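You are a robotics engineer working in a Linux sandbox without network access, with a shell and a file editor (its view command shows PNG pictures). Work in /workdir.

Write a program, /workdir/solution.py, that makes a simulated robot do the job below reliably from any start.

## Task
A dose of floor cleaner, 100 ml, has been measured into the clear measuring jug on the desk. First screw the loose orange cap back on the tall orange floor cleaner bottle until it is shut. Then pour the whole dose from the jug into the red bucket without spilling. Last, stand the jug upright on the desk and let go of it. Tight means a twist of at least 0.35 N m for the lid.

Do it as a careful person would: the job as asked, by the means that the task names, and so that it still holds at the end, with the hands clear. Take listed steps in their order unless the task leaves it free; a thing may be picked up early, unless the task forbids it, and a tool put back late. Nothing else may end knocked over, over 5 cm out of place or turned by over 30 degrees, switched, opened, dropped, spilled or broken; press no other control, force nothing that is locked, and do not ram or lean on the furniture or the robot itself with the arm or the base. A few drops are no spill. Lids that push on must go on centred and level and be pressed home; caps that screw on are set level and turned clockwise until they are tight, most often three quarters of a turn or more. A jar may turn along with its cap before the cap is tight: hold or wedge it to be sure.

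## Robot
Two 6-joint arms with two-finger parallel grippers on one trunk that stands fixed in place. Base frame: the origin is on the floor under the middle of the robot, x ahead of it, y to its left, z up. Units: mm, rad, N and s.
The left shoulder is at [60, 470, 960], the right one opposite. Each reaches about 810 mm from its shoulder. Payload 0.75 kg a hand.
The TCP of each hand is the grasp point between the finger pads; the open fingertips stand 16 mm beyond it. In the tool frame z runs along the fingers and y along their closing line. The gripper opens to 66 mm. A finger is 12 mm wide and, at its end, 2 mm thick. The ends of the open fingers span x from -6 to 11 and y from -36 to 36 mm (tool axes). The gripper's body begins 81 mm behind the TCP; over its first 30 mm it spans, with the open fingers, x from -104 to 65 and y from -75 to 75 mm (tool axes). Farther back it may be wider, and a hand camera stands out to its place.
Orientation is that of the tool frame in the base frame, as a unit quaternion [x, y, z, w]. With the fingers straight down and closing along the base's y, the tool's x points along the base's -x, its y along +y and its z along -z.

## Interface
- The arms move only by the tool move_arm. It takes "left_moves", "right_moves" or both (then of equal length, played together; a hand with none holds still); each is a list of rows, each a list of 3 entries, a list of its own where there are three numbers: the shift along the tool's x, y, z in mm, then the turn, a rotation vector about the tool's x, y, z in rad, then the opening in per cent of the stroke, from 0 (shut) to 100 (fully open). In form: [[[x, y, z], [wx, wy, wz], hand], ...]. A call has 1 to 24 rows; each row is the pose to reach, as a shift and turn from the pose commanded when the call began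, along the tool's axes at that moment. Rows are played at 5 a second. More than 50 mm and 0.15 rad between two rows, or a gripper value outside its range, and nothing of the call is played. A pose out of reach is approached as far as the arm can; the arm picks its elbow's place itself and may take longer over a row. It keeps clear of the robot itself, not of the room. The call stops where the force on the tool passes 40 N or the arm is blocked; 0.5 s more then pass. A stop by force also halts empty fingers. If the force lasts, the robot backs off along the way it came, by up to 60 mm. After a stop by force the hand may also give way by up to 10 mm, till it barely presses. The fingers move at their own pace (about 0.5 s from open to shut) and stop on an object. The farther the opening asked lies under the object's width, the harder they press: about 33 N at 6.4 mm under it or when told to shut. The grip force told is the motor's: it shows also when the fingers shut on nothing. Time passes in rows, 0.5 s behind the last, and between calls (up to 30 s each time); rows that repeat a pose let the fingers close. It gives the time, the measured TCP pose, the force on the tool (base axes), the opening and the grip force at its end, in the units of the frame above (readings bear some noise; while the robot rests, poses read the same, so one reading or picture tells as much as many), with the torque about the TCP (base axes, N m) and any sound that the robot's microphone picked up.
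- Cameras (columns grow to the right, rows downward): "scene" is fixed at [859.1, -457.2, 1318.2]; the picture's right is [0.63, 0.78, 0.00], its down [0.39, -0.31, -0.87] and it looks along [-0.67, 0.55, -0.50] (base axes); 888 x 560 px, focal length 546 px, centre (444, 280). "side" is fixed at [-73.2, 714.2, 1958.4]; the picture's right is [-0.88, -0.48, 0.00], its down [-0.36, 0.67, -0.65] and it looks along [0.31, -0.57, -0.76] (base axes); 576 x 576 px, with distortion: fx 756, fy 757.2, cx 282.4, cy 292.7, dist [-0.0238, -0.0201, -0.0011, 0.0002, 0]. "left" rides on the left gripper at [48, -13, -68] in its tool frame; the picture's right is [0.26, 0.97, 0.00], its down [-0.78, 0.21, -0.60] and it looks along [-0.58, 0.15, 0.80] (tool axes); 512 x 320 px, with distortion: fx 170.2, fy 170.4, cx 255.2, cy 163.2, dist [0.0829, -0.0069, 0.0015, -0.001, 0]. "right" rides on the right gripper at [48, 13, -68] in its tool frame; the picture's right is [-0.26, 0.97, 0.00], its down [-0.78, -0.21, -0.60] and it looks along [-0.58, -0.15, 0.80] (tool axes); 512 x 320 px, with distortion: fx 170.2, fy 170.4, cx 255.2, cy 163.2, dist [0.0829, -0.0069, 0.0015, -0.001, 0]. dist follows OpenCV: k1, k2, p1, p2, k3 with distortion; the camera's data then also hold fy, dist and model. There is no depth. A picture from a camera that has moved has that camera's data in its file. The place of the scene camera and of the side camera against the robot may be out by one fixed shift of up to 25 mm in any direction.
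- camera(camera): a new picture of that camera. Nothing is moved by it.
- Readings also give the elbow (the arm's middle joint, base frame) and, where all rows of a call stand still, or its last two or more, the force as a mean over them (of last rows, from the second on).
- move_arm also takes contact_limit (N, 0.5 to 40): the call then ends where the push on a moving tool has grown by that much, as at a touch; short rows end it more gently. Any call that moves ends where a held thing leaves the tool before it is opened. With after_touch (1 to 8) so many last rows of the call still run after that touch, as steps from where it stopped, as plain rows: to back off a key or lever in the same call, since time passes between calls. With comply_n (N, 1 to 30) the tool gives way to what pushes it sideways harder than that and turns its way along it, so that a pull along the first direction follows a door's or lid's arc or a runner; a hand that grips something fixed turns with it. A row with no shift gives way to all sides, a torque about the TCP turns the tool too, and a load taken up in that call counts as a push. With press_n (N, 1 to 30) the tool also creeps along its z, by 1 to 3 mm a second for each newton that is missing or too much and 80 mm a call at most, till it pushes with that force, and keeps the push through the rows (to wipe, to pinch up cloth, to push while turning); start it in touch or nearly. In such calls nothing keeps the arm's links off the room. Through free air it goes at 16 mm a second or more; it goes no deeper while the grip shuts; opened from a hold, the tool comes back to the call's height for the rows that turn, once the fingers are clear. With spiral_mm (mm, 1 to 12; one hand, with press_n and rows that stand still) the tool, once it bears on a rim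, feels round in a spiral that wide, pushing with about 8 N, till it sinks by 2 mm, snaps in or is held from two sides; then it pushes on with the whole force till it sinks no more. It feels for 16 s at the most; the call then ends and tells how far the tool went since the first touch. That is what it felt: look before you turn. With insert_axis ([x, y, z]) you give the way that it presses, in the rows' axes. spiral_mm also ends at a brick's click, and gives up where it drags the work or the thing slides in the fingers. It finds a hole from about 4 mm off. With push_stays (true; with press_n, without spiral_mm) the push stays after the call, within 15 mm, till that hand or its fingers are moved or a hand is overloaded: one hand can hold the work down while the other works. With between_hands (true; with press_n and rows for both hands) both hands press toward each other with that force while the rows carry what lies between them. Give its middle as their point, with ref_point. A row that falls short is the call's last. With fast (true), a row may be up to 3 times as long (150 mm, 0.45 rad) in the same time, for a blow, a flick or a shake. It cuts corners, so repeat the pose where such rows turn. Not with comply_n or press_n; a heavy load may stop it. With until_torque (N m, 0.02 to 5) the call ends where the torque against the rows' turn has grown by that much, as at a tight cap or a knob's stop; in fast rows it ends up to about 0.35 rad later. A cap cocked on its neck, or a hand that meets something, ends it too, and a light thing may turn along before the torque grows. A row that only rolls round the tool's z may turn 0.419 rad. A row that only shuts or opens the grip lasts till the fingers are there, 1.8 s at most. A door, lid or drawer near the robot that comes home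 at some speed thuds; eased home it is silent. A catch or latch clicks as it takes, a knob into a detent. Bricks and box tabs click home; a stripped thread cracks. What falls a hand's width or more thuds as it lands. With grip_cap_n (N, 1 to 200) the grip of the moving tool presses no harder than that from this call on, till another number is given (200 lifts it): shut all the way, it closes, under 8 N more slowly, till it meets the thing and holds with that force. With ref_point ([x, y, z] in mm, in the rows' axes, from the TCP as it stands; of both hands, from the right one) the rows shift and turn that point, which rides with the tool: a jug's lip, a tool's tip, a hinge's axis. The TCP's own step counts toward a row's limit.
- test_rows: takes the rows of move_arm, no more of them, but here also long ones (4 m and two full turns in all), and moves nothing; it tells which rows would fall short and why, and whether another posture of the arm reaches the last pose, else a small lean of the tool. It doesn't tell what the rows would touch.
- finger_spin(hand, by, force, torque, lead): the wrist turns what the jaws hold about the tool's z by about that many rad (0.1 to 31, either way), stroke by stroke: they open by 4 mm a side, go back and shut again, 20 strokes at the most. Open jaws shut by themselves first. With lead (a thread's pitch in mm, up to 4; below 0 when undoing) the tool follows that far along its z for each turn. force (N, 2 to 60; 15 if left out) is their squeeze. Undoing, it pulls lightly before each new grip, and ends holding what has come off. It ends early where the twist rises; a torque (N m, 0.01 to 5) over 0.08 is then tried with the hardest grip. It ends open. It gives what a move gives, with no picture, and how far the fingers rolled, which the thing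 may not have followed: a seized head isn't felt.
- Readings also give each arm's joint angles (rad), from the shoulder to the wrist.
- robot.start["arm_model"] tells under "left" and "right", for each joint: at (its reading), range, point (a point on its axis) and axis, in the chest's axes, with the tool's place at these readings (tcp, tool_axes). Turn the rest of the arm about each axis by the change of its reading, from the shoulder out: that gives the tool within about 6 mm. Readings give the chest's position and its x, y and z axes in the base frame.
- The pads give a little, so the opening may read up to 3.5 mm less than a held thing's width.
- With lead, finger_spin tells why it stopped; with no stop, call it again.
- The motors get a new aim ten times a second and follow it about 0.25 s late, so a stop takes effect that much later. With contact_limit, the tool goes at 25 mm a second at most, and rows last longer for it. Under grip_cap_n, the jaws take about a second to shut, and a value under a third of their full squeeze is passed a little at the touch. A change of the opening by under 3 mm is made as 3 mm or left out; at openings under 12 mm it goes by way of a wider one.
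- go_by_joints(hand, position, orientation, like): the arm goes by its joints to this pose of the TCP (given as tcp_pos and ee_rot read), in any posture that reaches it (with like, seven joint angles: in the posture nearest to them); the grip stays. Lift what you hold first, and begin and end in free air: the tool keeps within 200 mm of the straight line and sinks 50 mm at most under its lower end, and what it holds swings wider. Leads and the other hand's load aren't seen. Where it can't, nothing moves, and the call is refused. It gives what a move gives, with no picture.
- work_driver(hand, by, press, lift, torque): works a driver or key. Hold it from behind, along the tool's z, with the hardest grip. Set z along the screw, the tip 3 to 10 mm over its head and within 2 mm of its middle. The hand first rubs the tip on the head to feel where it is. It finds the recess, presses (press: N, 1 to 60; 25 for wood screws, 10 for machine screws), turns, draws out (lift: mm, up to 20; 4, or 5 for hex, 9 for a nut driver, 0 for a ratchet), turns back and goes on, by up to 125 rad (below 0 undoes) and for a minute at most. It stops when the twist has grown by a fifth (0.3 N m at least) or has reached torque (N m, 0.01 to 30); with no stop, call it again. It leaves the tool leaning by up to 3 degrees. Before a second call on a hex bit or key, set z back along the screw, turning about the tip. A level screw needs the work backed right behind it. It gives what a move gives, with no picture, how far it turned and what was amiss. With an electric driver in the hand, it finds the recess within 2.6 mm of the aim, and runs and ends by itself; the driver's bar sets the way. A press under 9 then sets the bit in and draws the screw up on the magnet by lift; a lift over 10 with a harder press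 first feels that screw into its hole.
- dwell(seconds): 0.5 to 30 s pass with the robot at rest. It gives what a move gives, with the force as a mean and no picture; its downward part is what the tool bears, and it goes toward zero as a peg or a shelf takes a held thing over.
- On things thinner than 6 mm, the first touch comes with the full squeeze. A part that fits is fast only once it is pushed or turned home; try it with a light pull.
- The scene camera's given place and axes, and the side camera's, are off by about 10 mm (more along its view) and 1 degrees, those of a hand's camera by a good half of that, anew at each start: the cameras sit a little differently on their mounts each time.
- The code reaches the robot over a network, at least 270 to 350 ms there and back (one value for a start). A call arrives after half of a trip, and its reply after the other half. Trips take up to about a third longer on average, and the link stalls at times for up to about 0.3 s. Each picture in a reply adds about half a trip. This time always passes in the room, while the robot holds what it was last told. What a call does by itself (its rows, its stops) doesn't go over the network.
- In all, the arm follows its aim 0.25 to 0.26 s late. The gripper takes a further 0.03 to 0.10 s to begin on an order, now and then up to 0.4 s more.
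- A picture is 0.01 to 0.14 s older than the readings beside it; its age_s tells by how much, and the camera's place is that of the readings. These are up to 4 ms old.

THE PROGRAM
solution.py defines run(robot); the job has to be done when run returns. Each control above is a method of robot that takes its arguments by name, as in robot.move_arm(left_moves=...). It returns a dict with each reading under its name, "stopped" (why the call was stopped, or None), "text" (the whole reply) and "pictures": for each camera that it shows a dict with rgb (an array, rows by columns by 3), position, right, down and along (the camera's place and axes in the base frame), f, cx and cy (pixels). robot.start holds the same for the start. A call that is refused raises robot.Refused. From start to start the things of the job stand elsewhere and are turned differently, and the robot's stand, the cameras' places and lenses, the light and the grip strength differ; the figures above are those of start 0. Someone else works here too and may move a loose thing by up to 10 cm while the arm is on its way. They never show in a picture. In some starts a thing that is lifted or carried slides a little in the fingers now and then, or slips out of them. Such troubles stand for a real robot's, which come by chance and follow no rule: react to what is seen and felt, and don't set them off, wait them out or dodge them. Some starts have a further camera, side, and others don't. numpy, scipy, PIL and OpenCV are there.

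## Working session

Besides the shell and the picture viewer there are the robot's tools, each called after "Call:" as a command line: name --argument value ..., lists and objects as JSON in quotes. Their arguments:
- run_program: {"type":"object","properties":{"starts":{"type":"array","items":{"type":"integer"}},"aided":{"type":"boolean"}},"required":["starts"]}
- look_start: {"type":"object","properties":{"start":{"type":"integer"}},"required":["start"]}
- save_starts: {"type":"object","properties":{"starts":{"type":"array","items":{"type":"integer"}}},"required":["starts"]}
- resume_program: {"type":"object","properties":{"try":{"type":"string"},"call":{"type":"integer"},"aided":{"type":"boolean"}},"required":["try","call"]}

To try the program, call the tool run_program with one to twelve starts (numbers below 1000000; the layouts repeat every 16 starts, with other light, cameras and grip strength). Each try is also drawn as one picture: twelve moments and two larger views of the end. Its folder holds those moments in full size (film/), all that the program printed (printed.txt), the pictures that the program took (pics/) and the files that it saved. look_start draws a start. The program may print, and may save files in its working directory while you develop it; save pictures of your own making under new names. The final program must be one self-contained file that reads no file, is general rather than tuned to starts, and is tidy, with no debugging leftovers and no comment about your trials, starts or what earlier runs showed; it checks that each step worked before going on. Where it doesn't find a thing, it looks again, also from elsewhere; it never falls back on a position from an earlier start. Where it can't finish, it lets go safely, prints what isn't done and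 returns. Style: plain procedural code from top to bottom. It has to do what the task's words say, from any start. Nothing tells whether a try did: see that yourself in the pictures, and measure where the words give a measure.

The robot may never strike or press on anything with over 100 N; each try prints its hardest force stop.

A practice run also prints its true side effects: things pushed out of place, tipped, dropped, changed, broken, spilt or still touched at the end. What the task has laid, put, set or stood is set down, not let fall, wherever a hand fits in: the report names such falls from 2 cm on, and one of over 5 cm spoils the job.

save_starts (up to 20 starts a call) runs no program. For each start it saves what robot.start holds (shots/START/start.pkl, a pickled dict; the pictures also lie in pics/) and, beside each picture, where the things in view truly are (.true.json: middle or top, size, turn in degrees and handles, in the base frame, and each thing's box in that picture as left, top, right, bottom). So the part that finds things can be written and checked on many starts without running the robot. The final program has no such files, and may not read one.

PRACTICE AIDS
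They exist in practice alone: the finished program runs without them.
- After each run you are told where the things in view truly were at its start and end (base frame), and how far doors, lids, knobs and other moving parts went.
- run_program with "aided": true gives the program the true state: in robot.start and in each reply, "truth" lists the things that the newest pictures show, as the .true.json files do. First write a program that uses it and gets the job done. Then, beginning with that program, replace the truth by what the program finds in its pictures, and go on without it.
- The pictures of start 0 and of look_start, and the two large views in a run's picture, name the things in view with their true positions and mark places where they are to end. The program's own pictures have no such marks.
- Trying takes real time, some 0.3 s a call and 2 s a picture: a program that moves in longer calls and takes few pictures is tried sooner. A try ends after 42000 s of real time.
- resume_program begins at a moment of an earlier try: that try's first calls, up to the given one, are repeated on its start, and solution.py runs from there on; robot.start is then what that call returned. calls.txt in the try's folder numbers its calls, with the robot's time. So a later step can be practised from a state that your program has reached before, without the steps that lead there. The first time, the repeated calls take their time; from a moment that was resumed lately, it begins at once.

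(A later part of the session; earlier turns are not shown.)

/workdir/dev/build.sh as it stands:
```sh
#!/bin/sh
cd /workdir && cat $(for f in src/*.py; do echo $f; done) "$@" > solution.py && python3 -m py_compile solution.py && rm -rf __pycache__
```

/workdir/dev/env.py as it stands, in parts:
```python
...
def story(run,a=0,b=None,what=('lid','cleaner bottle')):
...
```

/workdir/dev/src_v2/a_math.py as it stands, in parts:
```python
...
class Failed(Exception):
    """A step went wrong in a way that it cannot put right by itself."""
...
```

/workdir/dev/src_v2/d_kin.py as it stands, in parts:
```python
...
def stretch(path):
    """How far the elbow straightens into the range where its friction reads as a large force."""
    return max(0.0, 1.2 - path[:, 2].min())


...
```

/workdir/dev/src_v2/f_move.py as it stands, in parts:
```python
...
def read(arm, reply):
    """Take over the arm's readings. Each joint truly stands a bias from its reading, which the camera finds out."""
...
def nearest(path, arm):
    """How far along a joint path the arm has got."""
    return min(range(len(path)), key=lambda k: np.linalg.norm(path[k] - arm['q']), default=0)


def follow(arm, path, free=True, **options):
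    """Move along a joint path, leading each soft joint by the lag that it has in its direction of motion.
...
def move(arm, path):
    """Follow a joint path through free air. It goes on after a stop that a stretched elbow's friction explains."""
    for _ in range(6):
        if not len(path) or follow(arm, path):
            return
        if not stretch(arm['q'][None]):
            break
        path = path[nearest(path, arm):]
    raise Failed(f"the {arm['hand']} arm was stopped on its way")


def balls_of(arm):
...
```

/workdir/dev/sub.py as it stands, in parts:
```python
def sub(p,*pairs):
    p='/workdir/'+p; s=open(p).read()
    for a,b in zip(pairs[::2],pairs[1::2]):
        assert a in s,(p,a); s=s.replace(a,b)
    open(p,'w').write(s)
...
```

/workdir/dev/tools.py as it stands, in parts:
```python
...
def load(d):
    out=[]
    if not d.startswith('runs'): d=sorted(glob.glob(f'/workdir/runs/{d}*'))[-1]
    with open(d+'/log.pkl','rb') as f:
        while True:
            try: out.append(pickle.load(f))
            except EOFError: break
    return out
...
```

```bash
cd /workdir && cat src/e_plan.py
```

```text
# ---------------------------------------------------------------- planning

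PLATFORM_FRONT, PLATFORM_TOP, BACKGROUND_TOP = 180.0, 833.0, 960.0
# For keeping clear, each thing is a few round posts: the offset along its heading, and heights with their radii.
POSTS = dict(bucket=[(0, (0, 205, 225, BUCKET_HEIGHT), (99, 118, 142, 138))],
             bottle=[(0, (165, 212, 255), (31, 21, 20)), (-19, (165, 200), (31, 12)), (19, (165, 200), (31, 12))],
             jug=[(0, (0, JUG_HEIGHT), (49, 61)), (58, (0, JUG_HEIGHT), (0, 14)),
                  (-70, (135,), (12,)), (-90, (133,), (12,))],
             cap=[(0, (CAP_HEIGHT,), (20,))])
POSTS[SHUT] = POSTS['bottle']
OPEN, JUG_OPENING, STROKE, TWIST = 66.0, 34.0, 2.4, 0.55
# Stages of the pour: the jug's tilt and heading in degrees, and how far its lip is short of and above the bucket.
POUR = ((35, 65, 115, 68), (55, 85, 60, 82), (70, 100, 35, 60), (90, 105, 20, 34), (120, 105, 20, 34))
# Stages of hooking the cap over the neck: how far its low edge is beside and above the neck's top, and its tilt.
HOOK = (28, 8, 0.44), (28, -9.5, 0.44), (28, -5.5, 0.44), (9, -5.5, 0.44), (9, -9, 0.0)
ABOVE, TOUCHING, HOOKED, DRAWN, LEVEL = HOOK
CAP_BORE, MOUTH_VIEWS = 17.0, ((15, 0, 110), (28, 0, 68))
CAP_GRIP, SHOULDER_GRIP, JUG_GRIP, ASKEW = 21.0, 199.0, 108.0, 0.5
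PINCH = {'cap': CAP_GRIP, 'bottle': 236.0, SHUT: 244.0}  # the heights at which things are taken from above
HOVER = {'cap': 18.0, 'bottle': 18.0, SHUT: 18.0, 'jug': 38.0}  # those from which they are felt down on to the desk
LEANS, BOTTLE_LEANS = (0.0, 0.2, -0.2, 0.4, -0.4), np.linspace(-0.6, 0.6, 13)
STEPS_BACK = ((0, 0), (0, -25), (-15, -25), (-30, -20), (-60, 0), (-50, 50))
JUG_BALLS = np.array([[*p, 12.0] for r, z in ((37, 12), (43, 72), (49, 133)) for p in ring(r, z, n=10)]
                     + [[60, 0, 135, 12], [-90, 0, 45, 14]])


def corner_gap(beside, above):
    return np.where((beside > 0) & (above > 0), np.hypot(beside, above), np.maximum(beside, above))


def gaps(points, things):
    """The distance of the points from each obstacle. Whatever stands behind the things counts as a wall."""
    x, z = points[..., 0], points[..., 2] - DESK
    back = max((spot[0] + (150 if name == 'bucket' else 110) for name, spot in things.items()), default=500.0)
    found = dict(desk=z, platform=corner_gap(x - PLATFORM_FRONT, z + DESK - PLATFORM_TOP),
                 background=corner_gap(back - x, z + DESK - BACKGROUND_TOP))
    for name, spot in things.items():
        for along, heights, radii in POSTS[name]:
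            beside = np.linalg.norm(points[..., :2] - spot[:2] - along * toward(np.nan_to_num(spot[2]))[:2], axis=-1)
            gap = corner_gap(beside - np.interp(z, heights, radii), z - heights[-1])
            found[name] = np.minimum(gap, found.get(name, np.inf))
    return found


def clearance(hand, path, balls, things, other=None, fingers_at=(), skip=(), leaving=False):
    """The least gap along a joint path, to the things and to the balls of the other arm.

    The fingers may touch what is named in fingers_at, and go right into the jug. A path that is leaving a tight place
    is only asked not to come closer than it starts. Joints near their ends count as a small gap."""
    centres, radii = place_balls(hand, path, balls)
    touching = {name: FINGER_BALLS + 4 * (name == 'jug') for name in fingers_at}
    found = [(gap - radii)[:, touching.get(name, 0):]
             for name, gap in gaps(centres, things).items() if name not in skip]
    if other is not None:
        apart = cdist(centres.reshape(-1, 3), other[0].reshape(-1, 3)).reshape(-1, len(radii), *other[0].shape[:2])
        found.append(apart.min(2) - radii[:, None] - other[1])
    least = min(gap.min() + leaving * max(0, 15 - gap[0].min()) for gap in found)
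    return min(400 * joint_room(np.atleast_2d(path)), least)


def find_route(hand, start, goal, balls, things, other):
    """A joint path from start to goal, with the shoulder raised on the way as far as needed, and its clearance."""
    enough = min(clearance(hand, start, balls, things, other, leaving=True),
                 clearance(hand, goal, balls, things, other), 37) - 2
    best = -np.inf, None
    for first, last in ((0, 0), (0, 0.25), (0.25, 0), (0.25, 0.25), (0, 0.5), (0.5, 0), (0.5, 0.5), (0.8, 0.8)):
        path = joint_line([start, start - [0, first, 0, 0, 0, 0], goal - [0, last, 0, 0, 0, 0], goal])
        best = max(best, (clearance(hand, path, balls, things, other, leaving=True), path), key=itemgetter(0))
        if best[0] >= enough:
            break
    return best


def straight(hand, *poses):
    """The joint path along straight lines through the poses."""
    return inverse(hand, line(poses, 30, 0.15))


def without(things, name):
    return {other: spot for other, spot in things.items() if other != name}


def backed(pose, distance):
    return pose[0] - distance * pose[1][:, 2], pose[1]


def merit(option):
    """The worth of an option (clearance, cost, plan). A clearance counts up to 30 mm."""
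    return min(option[0], 30) - option[1] - 100 * (option[0] < 5)


def best_of(options):
    return max(options, key=merit, default=(-np.inf, 0, None))


def shifted(pose, spot, shift, lift=0.0):
    """The pose of a hand after it has lifted the thing at spot and moved it by shift = (x, y, turn)."""
    turn = rot_z(shift[2])
    return at_height(spot + shift, lift) + turn @ (pose[0] - at_height(spot, 0)), turn @ pose[1]


def plan_pinch(things, name, leans, shift=np.zeros(3)):
    """How the right hand takes a thing from above and shifts it."""
    p, options = at_height(things[name], DESK + PINCH[name]), []
    outward = heading(p - shoulder('right'))
    for lean, turn in product(leans, np.arange(-11, 12) * np.pi / 12):
        R = hand_down(outward + turn, lean)
        there = shifted((p, R), things[name], shift)
        hover = [shifted((p, R), things[name], share * shift, HOVER[name]) for share in (0, 0.5, 1)]
        path = straight('right', backed((p, R), 70), (p, R), *[*hover, there, backed(there, 70)] * int(shift.any()))
        gap = clearance('right', path, hand_balls(OPEN), things, fingers_at=(name, 'desk'))
        options.append((gap, 40 * abs(lean) + abs(turn) + 80 * stretch(path), R))
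    return best_of(options)


def cap_pose(load, R, ahead, neck, out, up, tilt):
    """The hand's pose with the cap's edge so far ahead of and above the neck's top, and tilted down that way."""
    tip = rot(tilt * np.cross(UP, ahead))
    return neck + out * ahead + up * UP - tip @ (CAP_BORE * ahead + R @ load['p']), tip @ R


def cap_lookout(neck, R, mouth):
    """The hand's pose that has the bottle's mouth at this place in the tool's axes."""
    return neck + (MOUTH - NECK_TOP) * UP - R @ mouth, R


def plan_seat(things, load):
    """The hand's axes with the cap level, and the way to tilt the cap.

    That way is along the closing line, where the cap cannot tip in the fingers, and square to the arm."""
    neck, options = at_height(things['bottle'], DESK + NECK_TOP), []
    across, level = np.cross(UP, toward(heading(neck - shoulder('right')))), load['R'].T
    for half, skew, sense in product((0, np.pi), (0, 0.2, -0.2, 0.4, -0.4), (1, -1)):
        R = rot_z(heading(across) - heading(level[:, 1]) + half + skew) @ level
        poses = [cap_pose(load, R, sense * across, neck, *way) for way in HOOK]
        path = straight('right', *(cap_lookout(neck, poses[0][1], mouth) for mouth in MOUTH_VIEWS), *poses)
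        gap = clearance('right', path, hand_balls(48)[FINGER_BALLS:], things, skip=('bottle',))
        options.append((gap, 25 * abs(skew) + np.ptp(path, axis=0).max() + 12 * stretch(path), (R, sense * across)))
    return best_of(options)


def plan_cap(things):
    """How the right hand takes the cap so that it can also put it on."""
    options = []
    for lean in LEANS:
        gap, cost, R = plan_pinch(things, 'cap', [lean])
        seat_gap, seat_cost, _ = plan_seat(things, dict(p=-CAP_GRIP * R[2], R=R.T)) if gap > 0 else (gap, 0, None)
        options.append((min(gap, seat_gap), cost + seat_cost, R))
    return best_of(options)


def spare_reach(spot):
    """How much farther the right arm could stretch when it holds the cap on a bottle at this spot."""
    return UPPER_ARM + FOREARM - np.linalg.norm(at_height(spot, DESK + CAP_SEAT + CAP_GRIP + HAND) - shoulder('right'))


def twist_path(spot, middle):
    """The right arm's joint path for a clockwise stroke on the cap, with its last joint passing through middle."""
    p = at_height(spot, DESK + CAP_SEAT + CAP_GRIP)
    q = straight('right', within_reach('right', (p, hand_down(heading(p - shoulder('right')))), margin=0.07))[0]
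    return np.array([np.r_[q[:5], middle + roll] for roll in np.linspace(-STROKE / 2, STROKE / 2, 9)])


def hold_pose(spot, hold):
    R = hand_down(hold['azimuth'], np.pi / 2 - hold['dip']) @ rot_z(hold['roll'])
    return at_height(spot, DESK + SHOULDER_GRIP), R


def plan_hold(things, name='bottle'):
    """How the left hand holds the bottle by its shoulder while the right hand turns the cap.

    The fingers must close across the oval's thin way, or they ride up; the open bottle can be turned to suit them."""
    spot, options = things[name], []
    if spare_reach(spot) < -14:
        return best_of([])
    strokes = {middle: twist_path(spot, middle) for middle in (-1.57, -0.8, 0.0, 0.8, 1.57)}
    for azimuth, dip, roll in product(np.radians(np.arange(-100, 41, 10)), (0.0, 0.07, 0.14), (0.0, np.pi)):
        hold = dict(azimuth=azimuth, dip=dip, roll=roll, askew=wrap(2 * (azimuth - spot[2])) / 2)
        path = straight('left', backed(hold_pose(spot, hold), 70), hold_pose(spot, hold))
        gap = clearance('left', path, hand_balls(OPEN), things, fingers_at=(name,))
        for middle in strokes if gap > 0 else ():
            between = clearance('right', strokes[middle], hand_balls(48)[FINGER_BALLS:], things,
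                                place_balls('left', path[-1], hand_balls(48)), skip=(name,))
            cost = 10 * dip + 25 * min(abs(hold['askew']), ASKEW if name == 'bottle' else np.inf) ** 2 + abs(middle)
            options.append((min(gap, between), cost, dict(hold, middle=middle)))
    return best_of(options)


def room_after(things, name, shift):
    """The room for the rest of the job once the bottle is shifted, and the shift with the turn that this takes."""
    spot = things[name]
    room, plans = spare_reach(spot + shift) - 2, [plan_jug]
    if name == 'bottle':
        gap, _, hold = plan_hold(dict(things, bottle=spot + shift))
        room, plans = min(room, gap), [plan_cap, plan_jug]
        if gap > 0 and (shift.any() or abs(hold['askew']) > ASKEW):
            shift = at_height(shift, hold['askew'])
    if shift.any():
        swept = np.vstack([standing(BOTTLE_RINGS[k][::4], spot + share * shift)
                           for k, share in product((1, 3), (0.3, 0.6, 1))])
        room = min(room, *(gap.min() - 4 for gap in without(without(gaps(swept, things), 'desk'), name).values()))
    for plan in plans:
        room = min(room, plan({**things, name: spot + shift})[0]) if room > 0 else room
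    return room, shift


def plan_bottle_shift(things, name):
    """The shortest shift of the bottle that leaves room to pick up the cap, to screw it on and to take the jug."""
    options, spot = [], things[name]
    foremost = min(spot[0], things.get('cap', spot)[0] + 30)
    for length, enough in ((0, 8), (15, 14), (30, 12), (45, 6), (65, 4), (85, 4)):
        for angle in np.linspace(0, 2 * np.pi, min(length // 2 + 1, 24), endpoint=False):
            shift = length * toward(angle)
            if spare_reach(spot + shift) > 2 and (spot + shift)[0] >= foremost:
                room, shift = room_after(things, name, shift)
                options.append((room, length / 5, shift))
        if best_of(options)[0] > enough:
            break
    return best_of(options)


def jug_grips():
    """Ways to pinch the jug's wall; on its narrow handle it would swing. Each is the hand's pose in the jug's frame,
    with the heading there of the side to pour over, which is opposite the hand."""
    grips, headings = [], np.radians([46, -46, 68, -68, 90, -90, 112, -112, 132, -132])
    for pours, side, lean in product(headings, (1, -1), (0, 0.2, -0.2, 0.36, -0.36)):
        R = rot_z(pours) @ rot_y(-0.085) @ hand_down(side * np.pi / 2, lean)
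        p = at_height(-55.5 * toward(pours), JUG_GRIP) - 5 * R[:, 0]
        grips.append(dict(p=p, R=R, pours=pours, cost=2 * abs(pours) + 20 * abs(lean)))
    return grips


def with_jug(grip):
    """Balls that cover the hand and the jug in it."""
    return np.vstack([hand_balls(2), np.column_stack([(JUG_BALLS[:, :3] - grip['p']) @ grip['R'], JUG_BALLS[:, 3]])])


def jug_poses(grip, stations):
    """Hand poses that take the jug through stations (x, y, z of its foot, heading of its pouring side, tilt)."""
    stations = np.array(stations, float)
    way = np.vstack([stations[:1]] + [np.linspace(a, b, int(np.linalg.norm((b - a) * [1, 1, 1, 250, 300]) / 30) + 2)[1:]
                                      for a, b in zip(stations, stations[1:])])
    R = rot_z(way[:, 3]) @ rot_y(way[:, 4]) @ rot_z(-grip['pours'])
    return list(zip(way[:, :3] + R @ grip['p'], R @ grip['R']))


def stands_at(spot, grip, height=0.0):
    return [spot[0], spot[1], DESK + height, wrap(spot[2] + grip['pours']), 0.0]


def pour_stations(bucket, grip, outward, swing):
    """The jug tips sideways to the arm's outward heading, and its lip comes in low over the bucket's rim."""
    stations = []
    for tilt, aside, short, above in POUR:
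        tilt, azimuth = np.radians(tilt), outward + swing * np.radians(aside)
        height = DESK + BUCKET_HEIGHT + above + 8 * abs(grip['pours'])
        lip = at_height(bucket, height) - short * toward(azimuth) - 25 * toward(outward)
        stations.append([*(lip - rot_z(azimuth) @ rot_y(tilt) @ [60, 0, JUG_HEIGHT]), azimuth, tilt])
    return stations


def take_pose(spot, grip):
    return jug_poses(grip, [stands_at(spot, grip)])[0]


def plan_pour(things, grip):
    """The stations from the jug's spot to the bucket, and those of the pour."""
    lifted, balls, options = np.array(stands_at(things['jug'], grip, HOVER['jug'])), with_jug(grip), []
    outward = heading(at_height(things['bucket'], 0) - shoulder('left'))
    for swing, laps in product((1.0, 1.15, -1.0), (-1, 0, 1)):
        pour = pour_stations(things['bucket'], grip, outward + 2 * np.pi * laps, swing)
        turn, pour_poses = pour[0][3] - lifted[3], jug_poses(grip, pour)
        for back, rise, share in product(STEPS_BACK, (140, 200, 260), (0.0, 0.7)) if abs(turn) < 4.2 else ():
            carry = [lifted, lifted + [*back, 72, 0, 0], lifted + [*back, rise, share * turn, 0.3 * share],
                     np.add(pour[0], [0, 0, max(0, rise - 210), 0, 0]), pour[0]]
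            path = inverse('left', jug_poses(grip, carry) + pour_poses)
            if joint_room(path) > 0.03:
                gap = clearance('left', path, balls, without(things, 'jug'), leaving=True)
                strain = 30 * max(0, 0.25 - joint_room(path)) + 8 * stretch(path)
                options.append((gap, abs(turn) + np.hypot(6 * back[0], back[1]) / 30 + share + strain, (carry, pour)))
    return best_of(options)


def jug_takes(things):
    """The grips that the left hand has room to take, best first."""
    options = []
    for grip in jug_grips():
        path = straight('left', backed(take_pose(things['jug'], grip), 110), take_pose(things['jug'], grip))
        gap = clearance('left', path, hand_balls(JUG_OPENING), things, fingers_at=('jug',))
        options.append((gap, grip['cost'], grip))
    return sorted((option for option in options if option[0] > 0), key=merit, reverse=True)


def plan_jug(things):
    """The grip on the jug that the left hand can take and pour with, once the cap is on the bottle."""
    things, options = without(things, 'cap'), []
    for gap, cost, grip in jug_takes(things):
        if merit((gap, cost)) > merit(best_of(options)):
            options.append((min(gap, plan_pour(things, grip)[0]), cost, grip))
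    return best_of(options)


def room_to_shift(things, grip, shift):
    """The clearance while the left hand shifts the jug and lets go of it. More than 12 mm is no better."""
    spot, take = things['jug'], take_pose(things['jug'], grip)
    there = shifted(take, spot, shift)
    hover = [shifted(take, spot, share * shift, HOVER['jug']) for share in (0, 1)]
    way = straight('left', *hover, there, backed(there, 75))
    return min(clearance('left', way, with_jug(grip), without(things, 'jug'), skip=('desk',), leaving=True) - 4, 12)


def plan_jug_shift(things):
    """A grip with a shift that takes the jug away from the other things, but no nearer to the desk's edge."""
    spot, others, options = things['jug'], without(things, 'jug'), []
    for (gap, cost, grip), x, y in product(jug_takes(things)[:12], (0, 20, 40), range(-120, 121, 20)):
        shift = np.array([x, y, 0.0])
        apart = min(itemgetter(*others)(gaps(at_height(spot + shift, DESK), others)))
        options.append((min(gap, room_to_shift(things, grip, shift)), cost / 4 - apart / 4, dict(grip, shift=shift)))
    for option in sorted(options, key=merit, reverse=True)[:30]:
        if plan_jug(dict(things, jug=spot + option[2]['shift']))[0] > 6:
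            return option
    return best_of([])


def plan_jug_back(things, grip, first):
    """The shift that takes the jug as far from the desk's edge as its first spot is, if it has come nearer."""
    back = first[0] - things['jug'][0]
    shifts = [np.array([x, y, 0.0]) for x, y in product(np.arange(back, 12, -10), range(-60, 61, 20))]
    options = [(room_to_shift(things, grip, shift), abs(shift[1]) / 10 - shift[0], shift) for shift in shifts]
    return best_of([(12, 0, np.zeros(3)), *options])[2]
```

```bash
cd /workdir && python3 - <<'E'
import sys; sys.path.insert(0,'dev')
from env import *
story('runs/049_start6011',253,275)
L=load('runs/049_start6011')
for i in (260,261,262,263,267): print(L[i][2]['stopped'], np.round(L[i][2]['left_joint angles'],2))
E
grep -n "def stretch" -A6 src/*.py
```

```text
253 L2 [317,-48,853] [-5,11,-6] q2 0.91 w34  
254 L4 [324,-46,843] [2,-5,6] q2 0.92 w34  
255 L4 [324,-46,842] [7,-19,10] q2 0.92 w3  
256 cam l 
257 L11 [320,-44,867] [-2,3,-12] q2 0.87 w3  
258 cam s 
259 cam l 
260 L23 [316,-43,967] [-13,32,-13] q2 0.67 w3 STOP 
261 L15 [315,-42,969] [-14,32,-12] q2 0.72 w3 STOP 
262 L14 [315,-40,982] [-3,8,-1] q2 0.72 w3 STOP 
263 L13 [314,-37,992] [-1,0,2] q2 0.74 w3 STOP 
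264 L12 [313,-18,1080] [-13,21,-14] q2 0.56 w3  
265 cam s 
266 cam l 
267 L21 [309,-13,1074] [-17,29,-19] q2 0.67 w3 STOP 
268 L21 [180,134,1130] [8,-15,4] q2 1.65 w3  
269 cam s 
270 cam l 
271 L13 [289,145,1190] [-12,7,-11] q2 1.49 w3  
272 cam s 
273 cam l 
274 L24 [350,189,1187] [17,-7,3] q2 1.72 w3  
stopped in row 11 (left hand): the force on the tool passed its limit at 40 N (the readings are from after the stop); the commanded pose is now the measured one [ 1.15  0.79  0.    0.67 -0.12  1.58  0.7 ]
stopped in row 5 (left hand): the force on the tool passed its limit at 40 N (the readings are from after the stop); the commanded pose is now the measured one [ 1.15  0.76  0.    0.72 -0.11  1.55  0.66]
stopped in row 4 (left hand): the force on the tool passed its limit at 40 N (the readings are from after the stop); the commanded pose is now the measured one [ 1.14  0.74  0.    0.72 -0.1   1.56  0.62]
stopped in row 4 (left hand): the force on the tool passed its limit at 40 N (the readings are from after the stop); the commanded pose is now the measured one [ 1.13  0.7   0.    0.74 -0.08  1.54  0.58]
stopped in row 3 (left hand): the force on the tool passed its limit at 40 N (the readings are from after the stop); the commanded pose is now the measured one [1.04 0.59 0.   0.66 0.14 1.68 0.17]
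src/d_kin.py:93:def stretch(path):
src/d_kin.py-94-    """How far the elbow straightens into the range where its friction reads as a large force."""
src/d_kin.py-95-    return max(0.0, 1.2 - path[:, 2].min())
src/d_kin.py-96-
src/d_kin.py-97-
src/d_kin.py-98-def within_reach(hand, pose, bias=0.0, margin=0.0):
src/d_kin.py-99-    """The pose, with the tool tipped outward as little as it takes for the arm to get there."""
```

```bash
cd /workdir && python3 - <<'E'
exec(open('dev/sub.py').read())
sub('src/f_move.py','''    """Follow a joint path through free air. It goes on after a stop that a stretched elbow's friction explains."""
    for _ in range(6):
        if not len(path) or follow(arm, path):
            return
        if not stretch(arm['q'][None]):
            break
        path = path[nearest(path, arm):]
    raise Failed(f"the {arm['hand']} arm was stopped on its way")
''','''    """Follow a joint path through free air.

    After a stop that a stretched elbow's friction explains, the arm goes on for as long as it gains ground."""
    to_go = []
    while len(path) and not follow(arm, path):
        path = path[nearest(path, arm):]
        to_go.append(len(path))
        if not stretch(arm['q'][None]) or to_go.count(len(path)) > 4:
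            raise Failed(f"the {arm['hand']} arm was stopped on its way")
''')
E
cat src/a_math.py src/b_pic.py src/d_kin.py
```

```text
"""Screw the cap on the cleaner bottle, pour the jug into the bucket and stand the jug back on the desk.

Lengths are in mm and angles in rad. A pose is a pair (position, rotation matrix) in the base frame.
"""
from itertools import product
from operator import itemgetter

import cv2
import numpy as np
from scipy.linalg import block_diag
from scipy.spatial.distance import cdist
from scipy.spatial.transform import Rotation

UP = np.array([0.0, 0.0, 1.0])


class Failed(Exception):
    """A step went wrong in a way that it cannot put right by itself."""


# ---------------------------------------------------------------- small geometry

def unit(v):
    return np.asarray(v, float) / np.maximum(np.linalg.norm(v, axis=-1, keepdims=True), 1e-9)


def wrap(angle):
    return (angle + np.pi) % (2 * np.pi) - np.pi


def heading(v):
    return np.arctan2(v[..., 1], v[..., 0])


def toward(angle):
    return np.array([np.cos(angle), np.sin(angle), 0.0])


def at_height(p, z):
    return np.array([p[0], p[1], z], float)


def rot(vector):
    return Rotation.from_rotvec(vector).as_matrix()


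def rot_vector(R):
    return Rotation.from_matrix(R).as_rotvec()


def rot_y(angle):
    return rot(np.multiply.outer(angle, [0.0, 1.0, 0.0]))


def rot_z(angle):
    return rot(np.multiply.outer(angle, UP))


def ring(a, z, b=None, power=2.0, n=72):
    """Points of a level circle, or of a rounded oval with half axes a and b."""
    t = np.arange(n) * 2 * np.pi / n
    r = (np.abs(np.cos(t)) ** power + np.abs(np.sin(t)) ** power) ** (-1 / power)
    return np.column_stack([a * r * np.cos(t), (b or a) * r * np.sin(t), np.full(n, float(z))])


def solve(residual, x, prior, doubt):
    """Robust Gauss-Newton fit from x, with a prior of covariance doubt; residuals are in units of their noise.

    Gives the fit and its covariance."""
    root = np.linalg.cholesky(doubt)
    for _ in range(3):
        r = residual(x)
        J = np.column_stack([(residual(x + 1e-3 * d) - r) * 1e3 for d in root.T])
        w = 1 / (1 + (r / 2) ** 2)
        gain = root @ np.linalg.inv(J.T @ (J * w[:, None]) + np.eye(len(x)))
        x = x - gain @ (J.T @ (w * r) + np.linalg.solve(root, x - prior))
    return x, gain @ root.T


def variances(*sigmas):
    return np.diag(np.square(sigmas))


# ---------------------------------------------------------------- pictures

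def make_view(picture):
    """A picture with its camera model and maps of how orange, red and blue each pixel is."""
    u, _, vt = np.linalg.svd(np.column_stack([picture['right'], picture['down'], picture['along']]))
    image = picture['rgb'].astype(np.float32)
    r, g, b = cv2.split(cv2.GaussianBlur(image, (0, 0), 0.7) + 6)
    warm, yellow, cold = (r - g) / (r + g), (g - b) / (g + b), (b - r) / (b + r)
    orange = np.clip(np.minimum((warm - 0.12) / 0.15, (yellow - 0.18) / 0.25), 0, 1)
    return dict(image=image, p=np.array(picture['position'], float), R=u @ vt,
                focal=np.array([picture['f'], picture.get('fy', picture['f'])]),
                centre=np.array([picture['cx'], picture['cy']]), dist=np.array(picture.get('dist', np.zeros(5)), float),
                orange=orange, labelled=cv2.morphologyEx(orange, cv2.MORPH_CLOSE, np.ones((7, 7))),
                red=np.clip(np.minimum((warm - 0.2) / 0.2, (0.28 - yellow) / 0.15), 0, 1),
                blue=np.interp(cold, [-0.25, -0.05, 0.15], [0, 0.4, 1]).astype(np.float32),
                warm=np.clip((warm - 0.06) / 0.2, 0, 1), navy=-yellow, redness=1.4 * (image[..., 0] - image[..., 1]),
                dark=1 - np.sqrt(image.max(2) / 255),
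                haze=np.log(b + 20) - 0.6 * np.log(r + 20), clear=np.pad(np.ones_like(r)[3:-3, 3:-3], 3))


def project(view, points):
    """Where these points lie in the picture."""
    X = (points - view['p']) @ view['R']
    depth = np.maximum(X[..., 2], 0.35 * np.hypot(X[..., 0], X[..., 1]) + 1e-6)
    x, y = X[..., 0] / depth, X[..., 1] / depth
    k1, k2, p1, p2, k3 = view['dist']
    q = np.minimum(x * x + y * y, 4)
    s = 1 + q * (k1 + q * (k2 + q * k3))
    return view['centre'] + view['focal'] * np.stack([x * s + 2 * p1 * x * y + p2 * (q + 2 * x * x),
                                                      y * s + 2 * p2 * x * y + p1 * (q + 2 * y * y)], -1)


def sample(image, uv):
    flat = uv.reshape(-1, 2).astype(np.float32)
    block = np.resize(flat, (len(flat) // 1000 + 1, 1000, 2))
    values = cv2.remap(image, block, None, cv2.INTER_LINEAR, borderMode=cv2.BORDER_REPLICATE)
    return values.reshape((-1,) + image.shape[2:])[:len(flat)].reshape(uv.shape[:-1] + image.shape[2:])


def hidden_by(view, parts, border=3):
    """The view with whatever lies behind these convex parts marked as not clear."""
    clear = view['clear'].copy()
    for part in parts:
        cv2.fillConvexPoly(clear, cv2.convexHull(np.round(project(view, part)).astype(np.int32)), 0.0)
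    return dict(view, clear=cv2.erode(clear, np.ones((2 * border + 1,) * 2)))


def normals(uv, ahead):
    along = unit(ahead - uv)
    return np.stack([along[..., 1], -along[..., 0]], -1)


def hull(view, points, n):
    """n evenly spread points on the convex outline of a solid, and their outward normals in the picture."""
    uv = project(view, points)
    k = cv2.convexHull(uv.astype(np.float32), returnPoints=False, clockwise=False)[:, 0]
    k = np.r_[k, k[0]]
    length = np.r_[0, np.cumsum(np.linalg.norm(np.diff(uv[k], axis=0), axis=1) + 1e-9)]
    s = (np.arange(n) + 0.5) / n * length[-1]
    i = np.searchsorted(length, s) - 1
    share = ((s - length[i]) / (length[i + 1] - length[i]))[:, None]
    return points[k[i]] * (1 - share) + points[k[i + 1]] * share, normals(uv[k[i]], uv[k[i + 1]])


def outline(view, parts, n):
    """The outline of several convex parts taken together."""
    hulls = [hull(view, part, n) for part in parts]
    points, normal = np.vstack([h[0] for h in hulls]), np.vstack([h[1] for h in hulls])
    uv = project(view, points)
    depth = ((uv * normal).sum(1) - uv @ normal.T).reshape(len(uv), len(parts), n).min(2)
    outer = depth.max(1) < 0.3
    return points[outer], normal[outer]


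def find_edges(view, uv, normal, span, colour):
    """The clearest step along each normal, and its weight.

    With a colour, only steps out of that colour count; 'glint' asks for a thin bright line instead."""
    t = np.arange(-span - 1.5, span + 1.51, 0.25)
    line = uv[:, None] + normal[:, None] * t[:, None]
    profile = np.atleast_3d(sample(view['redness' if colour == 'warm' else 'image'], line))
    step = np.linalg.norm(profile[:, 2:-10] - profile[:, 10:-2], axis=2)
    if colour == 'glint':
        step = (profile[:, 6:-6] - np.maximum(profile[:, :-12], profile[:, 12:])).sum(2).clip(0)
    elif colour:
        inner, outer = (np.maximum(sample(view[colour], line), sample(view[colour], line + d * normal[:, None]))
                        for d in (-2, 2))
        step *= np.clip(3 * (inner[:, :-12] - outer[:, 12:]), 0, 1)
    t = t[6:-6]
    k, top = step.argmax(1), step.max(1)
    w = np.maximum(step - 0.7 * top[:, None], 0) * (np.abs(t - t[k][:, None]) < 2) + 1e-9
    edge = uv + normal * ((w * t).sum(1) / w.sum(1))[:, None]
    clear = (sample(view['clear'], uv) > 0.9) & (sample(view['clear'], edge) > 0.9)
    return edge, np.clip((top - 6) / 20, 0, 1) * (k > 0) * (k < len(t) - 1) * clear


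# ---------------------------------------------------------------- the arms' geometry

SIDE = {'right': 1, 'left': -1}
UPPER_ARM, FOREARM, HAND, CRANK = 305.9, 300.0, 199.7, 0.196
LOWEST = np.array([-3.054, -1.815, CRANK, -3.054, 0.15, -3.054])
HIGHEST = np.array([3.054, 1.221, 3.106, 3.054, 2.199, 3.054])
BENT = np.array([0, 0, 0.3, 0, 0, 0])  # a straighter elbow cannot be steered finely


def shoulder(hand):
    return np.array([60.0, -470.0 * SIDE[hand], 960.0])


def links(hand, q):
    """Elbow, wrist and tool axes for one or many sets of six joint angles."""
    q0, q1, q2, q3, q4, q5 = (q * [SIDE[hand], 1, 1, SIDE[hand], 1, SIDE[hand]]).T
    elbow = shoulder(hand) + UPPER_ARM * (rot_z(q0) @ rot_y(q1 + CRANK))[..., 2]
    forearm = rot_z(q0) @ rot_y(q1 + q2)
    return elbow, elbow + FOREARM * forearm[..., 2], forearm @ rot_z(q3) @ rot_y(q4) @ rot_z(q5)


def forward(hand, q):
    _, wrist, R = links(hand, q)
    return wrist + HAND * R[..., 2], R


def inverse(hand, poses):
    """Joint angles for a row of poses, with the elbow up and the wrist bent down. Too far overstretches the elbow."""
    p, R = np.array([pose[0] for pose in poses], float), np.array([pose[1] for pose in poses])
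    d = p - HAND * R[..., 2] - shoulder(hand)
    cosine = ((d ** 2).sum(1) - UPPER_ARM ** 2 - FOREARM ** 2) / (2 * UPPER_ARM * FOREARM)
    bend = np.where(cosine < 1, np.arccos(np.clip(cosine, -1, 1)), 1 - cosine)
    q0 = heading(d)
    q1 = np.arctan2(np.hypot(d[:, 0], d[:, 1]), d[:, 2]) - CRANK
    q1 -= np.arctan2(FOREARM * np.sin(bend), UPPER_ARM + FOREARM * np.cos(bend))
    M = (rot_z(q0) @ rot_y(q1 + bend + CRANK)).transpose(0, 2, 1) @ R
    q3, q4, q5 = heading(M[:, :, 2]), np.arccos(np.clip(M[:, 2, 2], -1, 1)), heading(M[:, 2] * [-1, 1, 1])
    return np.column_stack([SIDE[hand] * q0, q1, bend + CRANK, SIDE[hand] * q3, q4, SIDE[hand] * q5])


def hand_down(yaw, lean=0.0):
    """Tool axes with the fingers down and leaning toward the heading yaw; the camera is on the other side."""
    return rot_z(yaw) @ rot_y(np.pi - lean)


def line(poses, step=20.0, turn=0.1):
    """Poses at short steps along straight lines through the given ones."""
    out = [poses[0]]
    for (p0, R0), (p1, R1) in zip(poses, poses[1:]):
        w = rot_vector(R0.T @ R1)
        n = int(np.ceil(max(np.linalg.norm(p1 - p0) / step, np.linalg.norm(w) / turn, 1)))
        shares = np.arange(1, n + 1)[:, None] / n
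        out += zip(p0 + (p1 - p0) * shares, R0 @ rot(w * shares))
    return out


def joint_line(postures, turn=0.1):
    """Joint angles at short steps along straight lines through the given ones."""
    out = [postures[0]]
    for a, b in zip(postures, postures[1:]):
        n = int(np.linalg.norm((b - a) * [1.6, 1.6, 1.4, 1, 1, 1]) / turn) + 1
        out += list(np.linspace(a, b, n + 1)[1:])
    return np.array(out)


def hand_balls(width):
    """Balls (x, y, z, radius in tool axes) that cover the gripper; the first FINGER_BALLS are its fingers."""
    h = width / 2
    fingers = [(4, h + 2, 8, 6), (3, h + 6, -10, 13), (12, h + 12, -32, 15), (-8, h + 12, -32, 15)]
    body = [(14, h + 15, -57, 18), (-14, h + 15, -57, 18), (0, 57, -90, 23), (0, 22, -92, 26), (52, 10, -80, 18)]
    pairs = [(x, s * y, z, r) for x, y, z, r in fingers + body for s in (-1, 1)]
    return np.array(pairs + [(-88, 0, -118, 31), (-48, 0, -125, 23), (0, 0, -125, 38), (0, 0, -165, 36)], float)


FINGER_BALLS = 8


def place_balls(hand, path, balls):
    """Centres (pose, ball, xyz) and radii of the tool's balls and of the forearm along a joint path."""
    elbow, wrist, R = links(hand, np.atleast_2d(path))
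    on_tool = wrist[:, None] + (balls[:, :3] + HAND * UP) @ R.transpose(0, 2, 1)
    on_forearm = wrist[:, None] + (elbow - wrist)[:, None] * np.linspace(0, 1, 8)[:, None]
    return np.concatenate([on_tool, on_forearm], 1), np.r_[balls[:, 3], np.full(8, 38.0)]


def joint_room(path):
    """How far a joint path keeps from the joints' ends and the wrist from the shoulder's axis; negative if it jumps."""
    ends = np.minimum(path - LOWEST - BENT, HIGHEST - path)
    outward = np.sin(path[:, 1] + CRANK) + np.sin(path[:, 1] + path[:, 2])
    return min(ends.min(), outward.min() - 0.25, 0.8 - np.abs(np.diff(path, axis=0)).max(initial=0))


def stretch(path):
    """How far the elbow straightens into the range where its friction reads as a large force."""
    return max(0.0, 1.2 - path[:, 2].min())


def within_reach(hand, pose, bias=0.0, margin=0.0):
    """The pose, with the tool tipped outward as little as it takes for the arm to get there."""
    p, R = pose
    axis = np.cross(R[:, 2], toward(heading(p - shoulder(hand))))
    for angle in np.arange(0, 0.5, 0.01):
        if joint_room(inverse(hand, [(p, rot(angle * axis) @ R)]) - bias) > margin:
            return p, rot(angle * axis) @ R
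    raise Failed('a pose is out of reach')
```

```bash
cd /workdir && cat src/c_find.py
```

```text
# ---------------------------------------------------------------- finding the things

# Models of the things, with heights from the desk's top.
DESK = 730.0
SHUT = 'capped bottle'
MOUTH, NECK_TOP, CAP_SEAT = 236.0, 248.0, 231.0
CAP_HEIGHT, JUG_HEIGHT, BUCKET_HEIGHT = 24.0, 145.0, 265.0
BOTTLE_RINGS = [ring(a, MOUTH - depth, b, power) for depth, a, b, power in (
    (236, 43.5, 25.2, 2.6), (228, 48.9, 30.2, 2.6), (84, 49.2, 30.5, 2.6), (71, 47.9, 28.8, 2.6), (56, 42.2, 25.2, 2.5),
    (37, 30.1, 21.8, 2.3), (24, 22.7, 18.5, 2.1), (12, 16.5, 16.5, 2), (0, 16.5, 16.5, 2))]
HANDLE = np.array([[-r, 0, z] for r, z in ((67, 135), (73, 135), (79, 134), (85, 132), (90, 129), (94, 123), (96, 115),
                                           (97, 104), (97, 92), (97, 80), (97, 68), (97, 56), (97, 45))])
SPOUT = np.array([[r, 0, JUG_HEIGHT] for r in (62, 65, 68)])
JUG_WALL = np.vstack([ring(47, 0), ring(58, JUG_HEIGHT)])
JUG_RIM = ring(58.5, JUG_HEIGHT, n=144)[12:-11]
JUG_INSIDE = np.array([[x, y, z] for x, y, z in product(range(-57, 58, 3), range(-57, 58, 3), range(4, 100, 3))
                       if np.hypot(x, y) < 47 + 0.075 * z])
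DOSE = 4300  # so many of these points lie in the liquid
HEADINGS = np.radians(np.arange(0, 360, 2))
SOLIDS = dict(
    bucket=[np.vstack([ring(97, 0), ring(119, 252)]), np.vstack([ring(129.5, 252), ring(129.5, 262)])],
    bottle=[np.vstack(BOTTLE_RINGS[a:b]) for a, b in ((0, 6), (5, 8), (7, 9))],
    cap=[np.vstack([ring(19, 0), ring(19, 22), ring(17.5, CAP_HEIGHT)])],
    jug=[np.vstack([ring(46.2, 2), ring(48.4, 17.5)])])
SOLIDS[SHUT] = [*SOLIDS['bottle'][:2], SOLIDS['cap'][0] + CAP_SEAT * UP]
OVAL, LOW = ('bottle', SHUT), ('cap', 'jug')
COLOUR = {'bucket': 'red', 'bottle': 'labelled', SHUT: 'labelled', 'cap': 'orange', 'jug': 'blue'}
EDGE_COLOUR = dict(COLOUR, cap='warm')
ALIKE = 9  # so many neighbouring edge points err alike, and count as one
KNOWN_DOUBT, NEW_DOUBT = variances(4, 4, 0.12), variances(120, 120, 1.0)


def standing(points, spot):
    """Points of a thing's model when it stands on the desk at spot = (x, y, turn)."""
    c, s = np.cos(spot[2]), np.sin(spot[2])
    return points @ np.array([[c, s, 0], [-s, c, 0], [0, 0, 1]]) + [spot[0], spot[1], DESK]


def solid(name, spot):
    return [standing(part, spot) for part in SOLIDS[name]]


def fill(view, name, spot, shifts):
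    """For each shift of a thing from its spot: how well its colour fills just its outline, and how much is in view."""
    points, normal = outline(view, solid(name, spot), 30)
    inset = normal * np.maximum(1.8, 5 * view['focal'][0] / np.linalg.norm(points - view['p'], axis=1))[:, None]
    uv = project(view, points + shifts[:, None])
    clear, colour = sample(view['clear'], uv), view[COLOUR[name]]
    inner = (sample(colour, uv - inset) + sample(colour, uv - 2.2 * inset)) / 2
    return (clear * (inner - sample(colour, uv + inset))).mean(1), clear.mean(1)


def level_shifts(radius, step):
    steps = np.arange(-radius, radius + 1, step)
    return np.array(list(product(steps, steps, [0.0])))


def search(view, name, near, radius, turns, step):
    """The best spot for a thing within radius of near, after its score."""
    shifts, found = level_shifts(radius, step), []
    for turn in turns:
        filled, clear = fill(view, name, (*near[:2], turn), shifts)
        score = filled / np.maximum(clear, 0.6)
        found.append((score.max(), np.r_[near[:2] + shifts[score.argmax(), :2], turn]))
    return max(found, key=itemgetter(0))


def search_desk(view, name):
    """Search all of the desk that the arms can work on."""
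    turns = np.arange(8 if name in OVAL else 1) * np.pi / 8
    tiles = product(range(260, 561, 100), range(-400, 401, 100))
    spot = max((search(view, name, tile, 50, turns[::2], 7) for tile in tiles), key=itemgetter(0))[1]
    return search(view, name, spot, 12, turns, 3)


def placed(view, fix):
    """The view with its camera shifted by fix[:3] and turned by fix[3:]."""
    return dict(view, p=view['p'] + fix[:3], R=rot(fix[3:]) @ view['R'])


def edge_model(view, name, spot):
    """Model points of a thing's edges in this view, with their normals and the colour that ends there."""
    points, normal = outline(view, solid(name, spot), 50 if name in OVAL else 90)
    points, eye = ((p - at_height(spot, DESK)) @ rot_z(spot[2]) for p in (points, view['p']))
    used, rim, colour = np.full(len(points), True), None, None
    if name == 'bottle' and eye[2] > MOUTH + 30:
        rim = ring(15.4 if eye[2] < MOUTH + 160 else 16.5, MOUTH)  # from close by, the inner edge is the clearer one
    elif name == 'jug' and np.linalg.norm(eye - JUG_HEIGHT * UP) < 230:
        at_rim = points + (eye - points) * (JUG_HEIGHT - points[:, 2:]) / (eye[2] - points[:, 2:])
        used, rim, colour = np.hypot(*at_rim.T[:2]) < 55, JUG_RIM, 'glint'  # through the wall the dose looks smaller
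    edges = [(points[used], normal[used], EDGE_COLOUR[name])] if used.any() else []
    if rim is not None:
        uv = project(view, standing(rim, spot))
        edges.append((rim, normals(uv, uv + np.gradient(uv, axis=0)), colour))
    return edges


def fit(view, spots, known, doubt, start):
    """Fit the camera's fix, which has the covariance doubt, and the things' spots to the edges in the picture.

    Gives the fix, its covariance, the spots and, for each thing, the shares of its edges in view and matched."""
    names = list(spots)
    prior = np.concatenate([np.zeros(6), *spots.values()])
    doubt = block_diag(doubt, *(KNOWN_DOUBT if name in known else NEW_DOUBT for name in names))
    x = np.r_[start, prior[6:]]

    def where(x, k, points):
        return standing(points, x[6 + 3 * k:9 + 3 * k])

    def misses(x):
        camera = placed(view, x[:6])
        return np.concatenate([((project(camera, where(x, k, points)) - edge) * normal).sum(1)
                               for k, points, normal, edge in found]) / noise

    for span in (10, 7, 5, 3, 3, 3):
        seen, found, facts = placed(view, x[:6]), [], []
        for k, name in enumerate(names):
            for points, normal, colour in edge_model(seen, name, x[6 + 3 * k:9 + 3 * k]):
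                uv = project(seen, where(x, k, points))
                per_mm = view['focal'][0] / np.linalg.norm(where(x, k, points) - seen['p'], axis=1)
                edge, weight = find_edges(view, uv, normal, span, colour)
                found.append((k, points, normal, edge))
                facts.append([np.full(len(uv), k), sample(view['clear'], uv), weight,
                              np.hypot(0.15 * span, 0.5 * per_mm)])
        owner, clear, weight, noise = np.hstack(facts)
        x, left_over = solve(lambda x: misses(x) * weight, x, prior, doubt / ALIKE)
    matched = (np.abs(misses(x)) < 3.5) & (weight > 0)
    return (x[:6], ALIKE * left_over[:6, :6], {name: x[6 + 3 * k:9 + 3 * k] for k, name in enumerate(names)},
            {name: (clear[owner == k].mean(), matched[owner == k].mean()) for k, name in enumerate(names)})


def outline_match(view, points, shifts, colour):
    """For each shift of a convex solid that is seen from close by: how clearly the colour ends at its outline."""
    rim, normal = hull(view, points, 72)
    uv = project(view, rim + shifts[:, None])
    step = sample(view[colour], uv - 1.5 * normal) - sample(view[colour], uv + 1.5 * normal)
    return (sample(view['clear'], uv) * np.sqrt(step.clip(0))).mean(1)


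def find_mouth(view, points, reach=9):
    """How far the bottle's dark mouth, seen from close by, is from these points. None if it is not there."""
    rim, normal = hull(view, points, 72)
    steps, doubt, fits = np.arange(-reach, reach + 0.1, 1.5), np.eye(3) * (reach / 3) ** 2, []

    def misses(shift):
        return ((project(view, rim + shift) - edge) * normal).sum(1)

    for depth in steps[::2]:
        shifts = np.array(list(product(steps, steps, [depth]))) @ view['R'].T
        shift = shifts[outline_match(view, points, shifts, 'dark').argmax()]
        for span in (3, 2, 2):
            edge, weight = find_edges(view, project(view, rim + shift), normal, span, 'dark')
            shift = solve(lambda shift: misses(shift) * weight / (0.2 * span), shift, np.zeros(3), doubt)[0]
        fits.append((np.mean(weight * np.exp(-misses(shift) ** 2)) - 0.03 * np.sum((shift / reach) ** 2), shift))
    match, shift = max(fits, key=itemgetter(0))
    return shift if match > 0.15 else None


def find_slide(view, points, axes, colour, play):
    """How far a held solid with these axes lies below where its points have it. It may lie aside by up to play."""
    aside = np.arange(-play, play + 0.1, 1.5)
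    shifts = np.array(list(product(aside, aside, np.arange(-45.0, 15.0))))
    match = outline_match(view, points, shifts @ axes.T, colour) - ((shifts / [60, 60, 200]) ** 2).sum(1)
    return -shifts[match.argmax(), 2]


def jug_stands(view, spot):
    """Whether the empty jug's floor, which is greyer than the desk, lies flat near this spot."""
    points, normal = hull(view, standing(ring(46.2, 2), spot), 48)
    inset = normal * np.maximum(2, 6 * view['focal'][0] / np.linalg.norm(points - view['p'], axis=1))[:, None]
    uv = project(view, points + level_shifts(42, 3)[:, None])
    clear = sample(view['clear'], uv)
    greyer = sample(view['navy'], uv - inset) > sample(view['navy'], uv + inset) + 0.02
    return ((clear * greyer).sum(1) / np.maximum(clear.sum(1), 30)).max() > 0.66


def handle_votes(view, spots):
    """Votes for and against each heading of the jug, by the faint ridge of haze that its handle and spout make."""
    spot, votes = spots['jug'], 0.0
    nearer = [name for name in spots if name not in LOW and np.linalg.norm(spots[name][:2] - view['p'][:2])
              < np.linalg.norm(spot[:2] - view['p'][:2]) + 30]
    clear = hidden_by(view, [part for name in nearer for part in solid(name, spots[name])], 1)['clear']
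    clear *= 0.35 + 0.65 * hidden_by(view, [standing(JUG_WALL, spot)], 0)['clear']
    for middle in (HANDLE[:6], HANDLE[6:], SPOUT):
        points = np.array([standing(middle, (*spot[:2], turn)) for turn in HEADINGS])
        uv, scale = project(view, points), view['focal'][0] / ((points - view['p']) @ view['R'][:, 2]).clip(20)
        along = np.gradient(uv, axis=1)
        across = normals(uv, uv + along) * scale[..., None]
        slack = np.array([0.0] if middle is SPOUT else [-4.0, 0.0, 4.0])
        places = uv + np.multiply.outer(np.add.outer([0, 16, -16], slack), across)
        haze = sample(view['haze'], places)
        left, right = haze[0] - haze[1:]
        on_liquid = sample(view['blue'], places[1:]).min(0) > 0.7
        either_way = np.minimum(np.abs(left), np.abs(right)) * (left * right > 0)
        ridge = np.where(on_liquid, either_way, np.minimum(left, right))
        in_view = sample(clear, places[0]) * sample(view['clear'], places).min(0)
        weight = np.minimum(np.linalg.norm(along, axis=2) / (4 * scale), 1) * in_view
        votes = votes + (((np.clip(ridge / 0.06, 0, 1) - 0.3) * weight).sum(2) - np.abs(slack)[:, None] / 16).max(0)
    return votes


def jug_heading(votes):
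    """The heading of the jug's spout that has the most votes, and its lead over the other headings."""
    apart = wrap(HEADINGS - HEADINGS[votes.argmax()])
    weight = np.maximum(votes - votes.max() + 0.25 * np.ptp(votes), 0) * (np.abs(apart) < 0.25) + 1e-9 * (apart == 0)
    lead = votes.max() - votes[np.abs(apart) > 0.4].max()
    return wrap(HEADINGS[votes.argmax()] + apart @ weight / weight.sum()), lead


def match_things(view, known, wanted, doubt, tip):
    """Search and fit the things, with the camera at first tipped by so much. Gives a score and the fit."""
    spots, start = dict(known), np.r_[0, 0, 0, tip]
    if known:
        spread = np.sqrt(max(doubt[0, 0], doubt[1, 1]) + 200 ** 2 * max(doubt[3, 3], doubt[4, 4]) + KNOWN_DOUBT[0, 0])
        shifts = level_shifts(min(3 * spread, 75), 3)
        score = sum(fill(placed(view, start), name, spot, shifts)[0] for name, spot in known.items())
        start[:3] = -shifts[(score - 0.02 * np.sum((shifts / spread) ** 2, 1)).argmax()]
    for name in sorted(wanted, key=lambda name: name in LOW):
        tall = [part for other in spots if name in LOW and other not in LOW for part in solid(other, spots[other])]
        score, spot = search_desk(hidden_by(placed(view, start), tall, 1), name)
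        if score > 0.38:
            spots[name] = spot
    while spots:
        fix, left_over, fitted, shares = fit(view, spots, known, doubt, start)
        match = {name: matched / max(in_view, 0.2 if name in known else 0.4)
                 for name, (in_view, matched) in shares.items()}
        worst = min(match, key=match.get)
        if match[worst] > 0.4:
            score = sum(np.sqrt(matched) for _, matched in shares.values()) - 0.02 * fix @ np.linalg.solve(doubt, fix)
            return score, fix, left_over, fitted
        del spots[worst]
    return -np.inf, np.zeros(6), doubt, {}


def find_things(view, known, wanted, doubt):
    """Find the known things near their spots, which tells where the camera truly is, and the wanted ones anywhere.

    Gives the camera's fix, its covariance and the spots of the things found."""
    tips = [(0, 0, 0)]
    if doubt[3, 3] + doubt[4, 4] > 0.03 ** 2:
        tips += [(0.045, 0, 0), (-0.045, 0, 0), (0, 0.045, 0), (0, -0.045, 0)]
    return max((match_things(view, known, wanted, doubt, tip) for tip in tips), key=itemgetter(0))[1:]
```

```bash
cd /workdir && dev/build.sh && cp solution.py dev/solution_final2.py && awk 'length>120' solution.py | wc -l && wc -l solution.py && grep -n -i -E "pickle|open\(|truth|trial|start [0-9]|run 0|debug|layout" solution.py; python3 - <<'E'
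import ast,re,collections
src=open('/workdir/solution.py').read()
t=ast.parse(src)
names=collections.Counter(n.id for n in ast.walk(t) if isinstance(n,ast.Name) and isinstance(n.ctx,ast.Load))
for n in t.body:
    ds=[]
    if isinstance(n,(ast.FunctionDef,ast.ClassDef)): ds=[n.name]
    elif isinstance(n,ast.Assign): ds=[x.id for x in ast.walk(n.targets[0]) if isinstance(x,ast.Name)]
    elif isinstance(n,(ast.Import,ast.ImportFrom)): ds=[a.asname or a.name for a in n.names]
    for d in ds:
        if not names[d]: print('unused',d)
for f in ast.walk(t):
    if isinstance(f,ast.FunctionDef):
        loads={n.id for n in ast.walk(f) if isinstance(n,ast.Name) and isinstance(n.ctx,ast.Load)}
        for n in ast.walk(f):
            if isinstance(n,ast.Name) and isinstance(n.ctx,ast.Store) and n.id not in loads and n.id!='_': print('unused local',f.name,n.id)
        for a in f.args.args:
            if a.arg not in loads: print('unused arg',f.name,a.arg)
E
tail -5 solution.py
```

```text
0
1556 solution.py
unused run
                go_clear(left)
        else:
            print('Not done:', '; '.join(words for _, words in steps[k:]))
            return
    print('The cap is tight, the dose is in the bucket and the jug stands on the desk.')
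```

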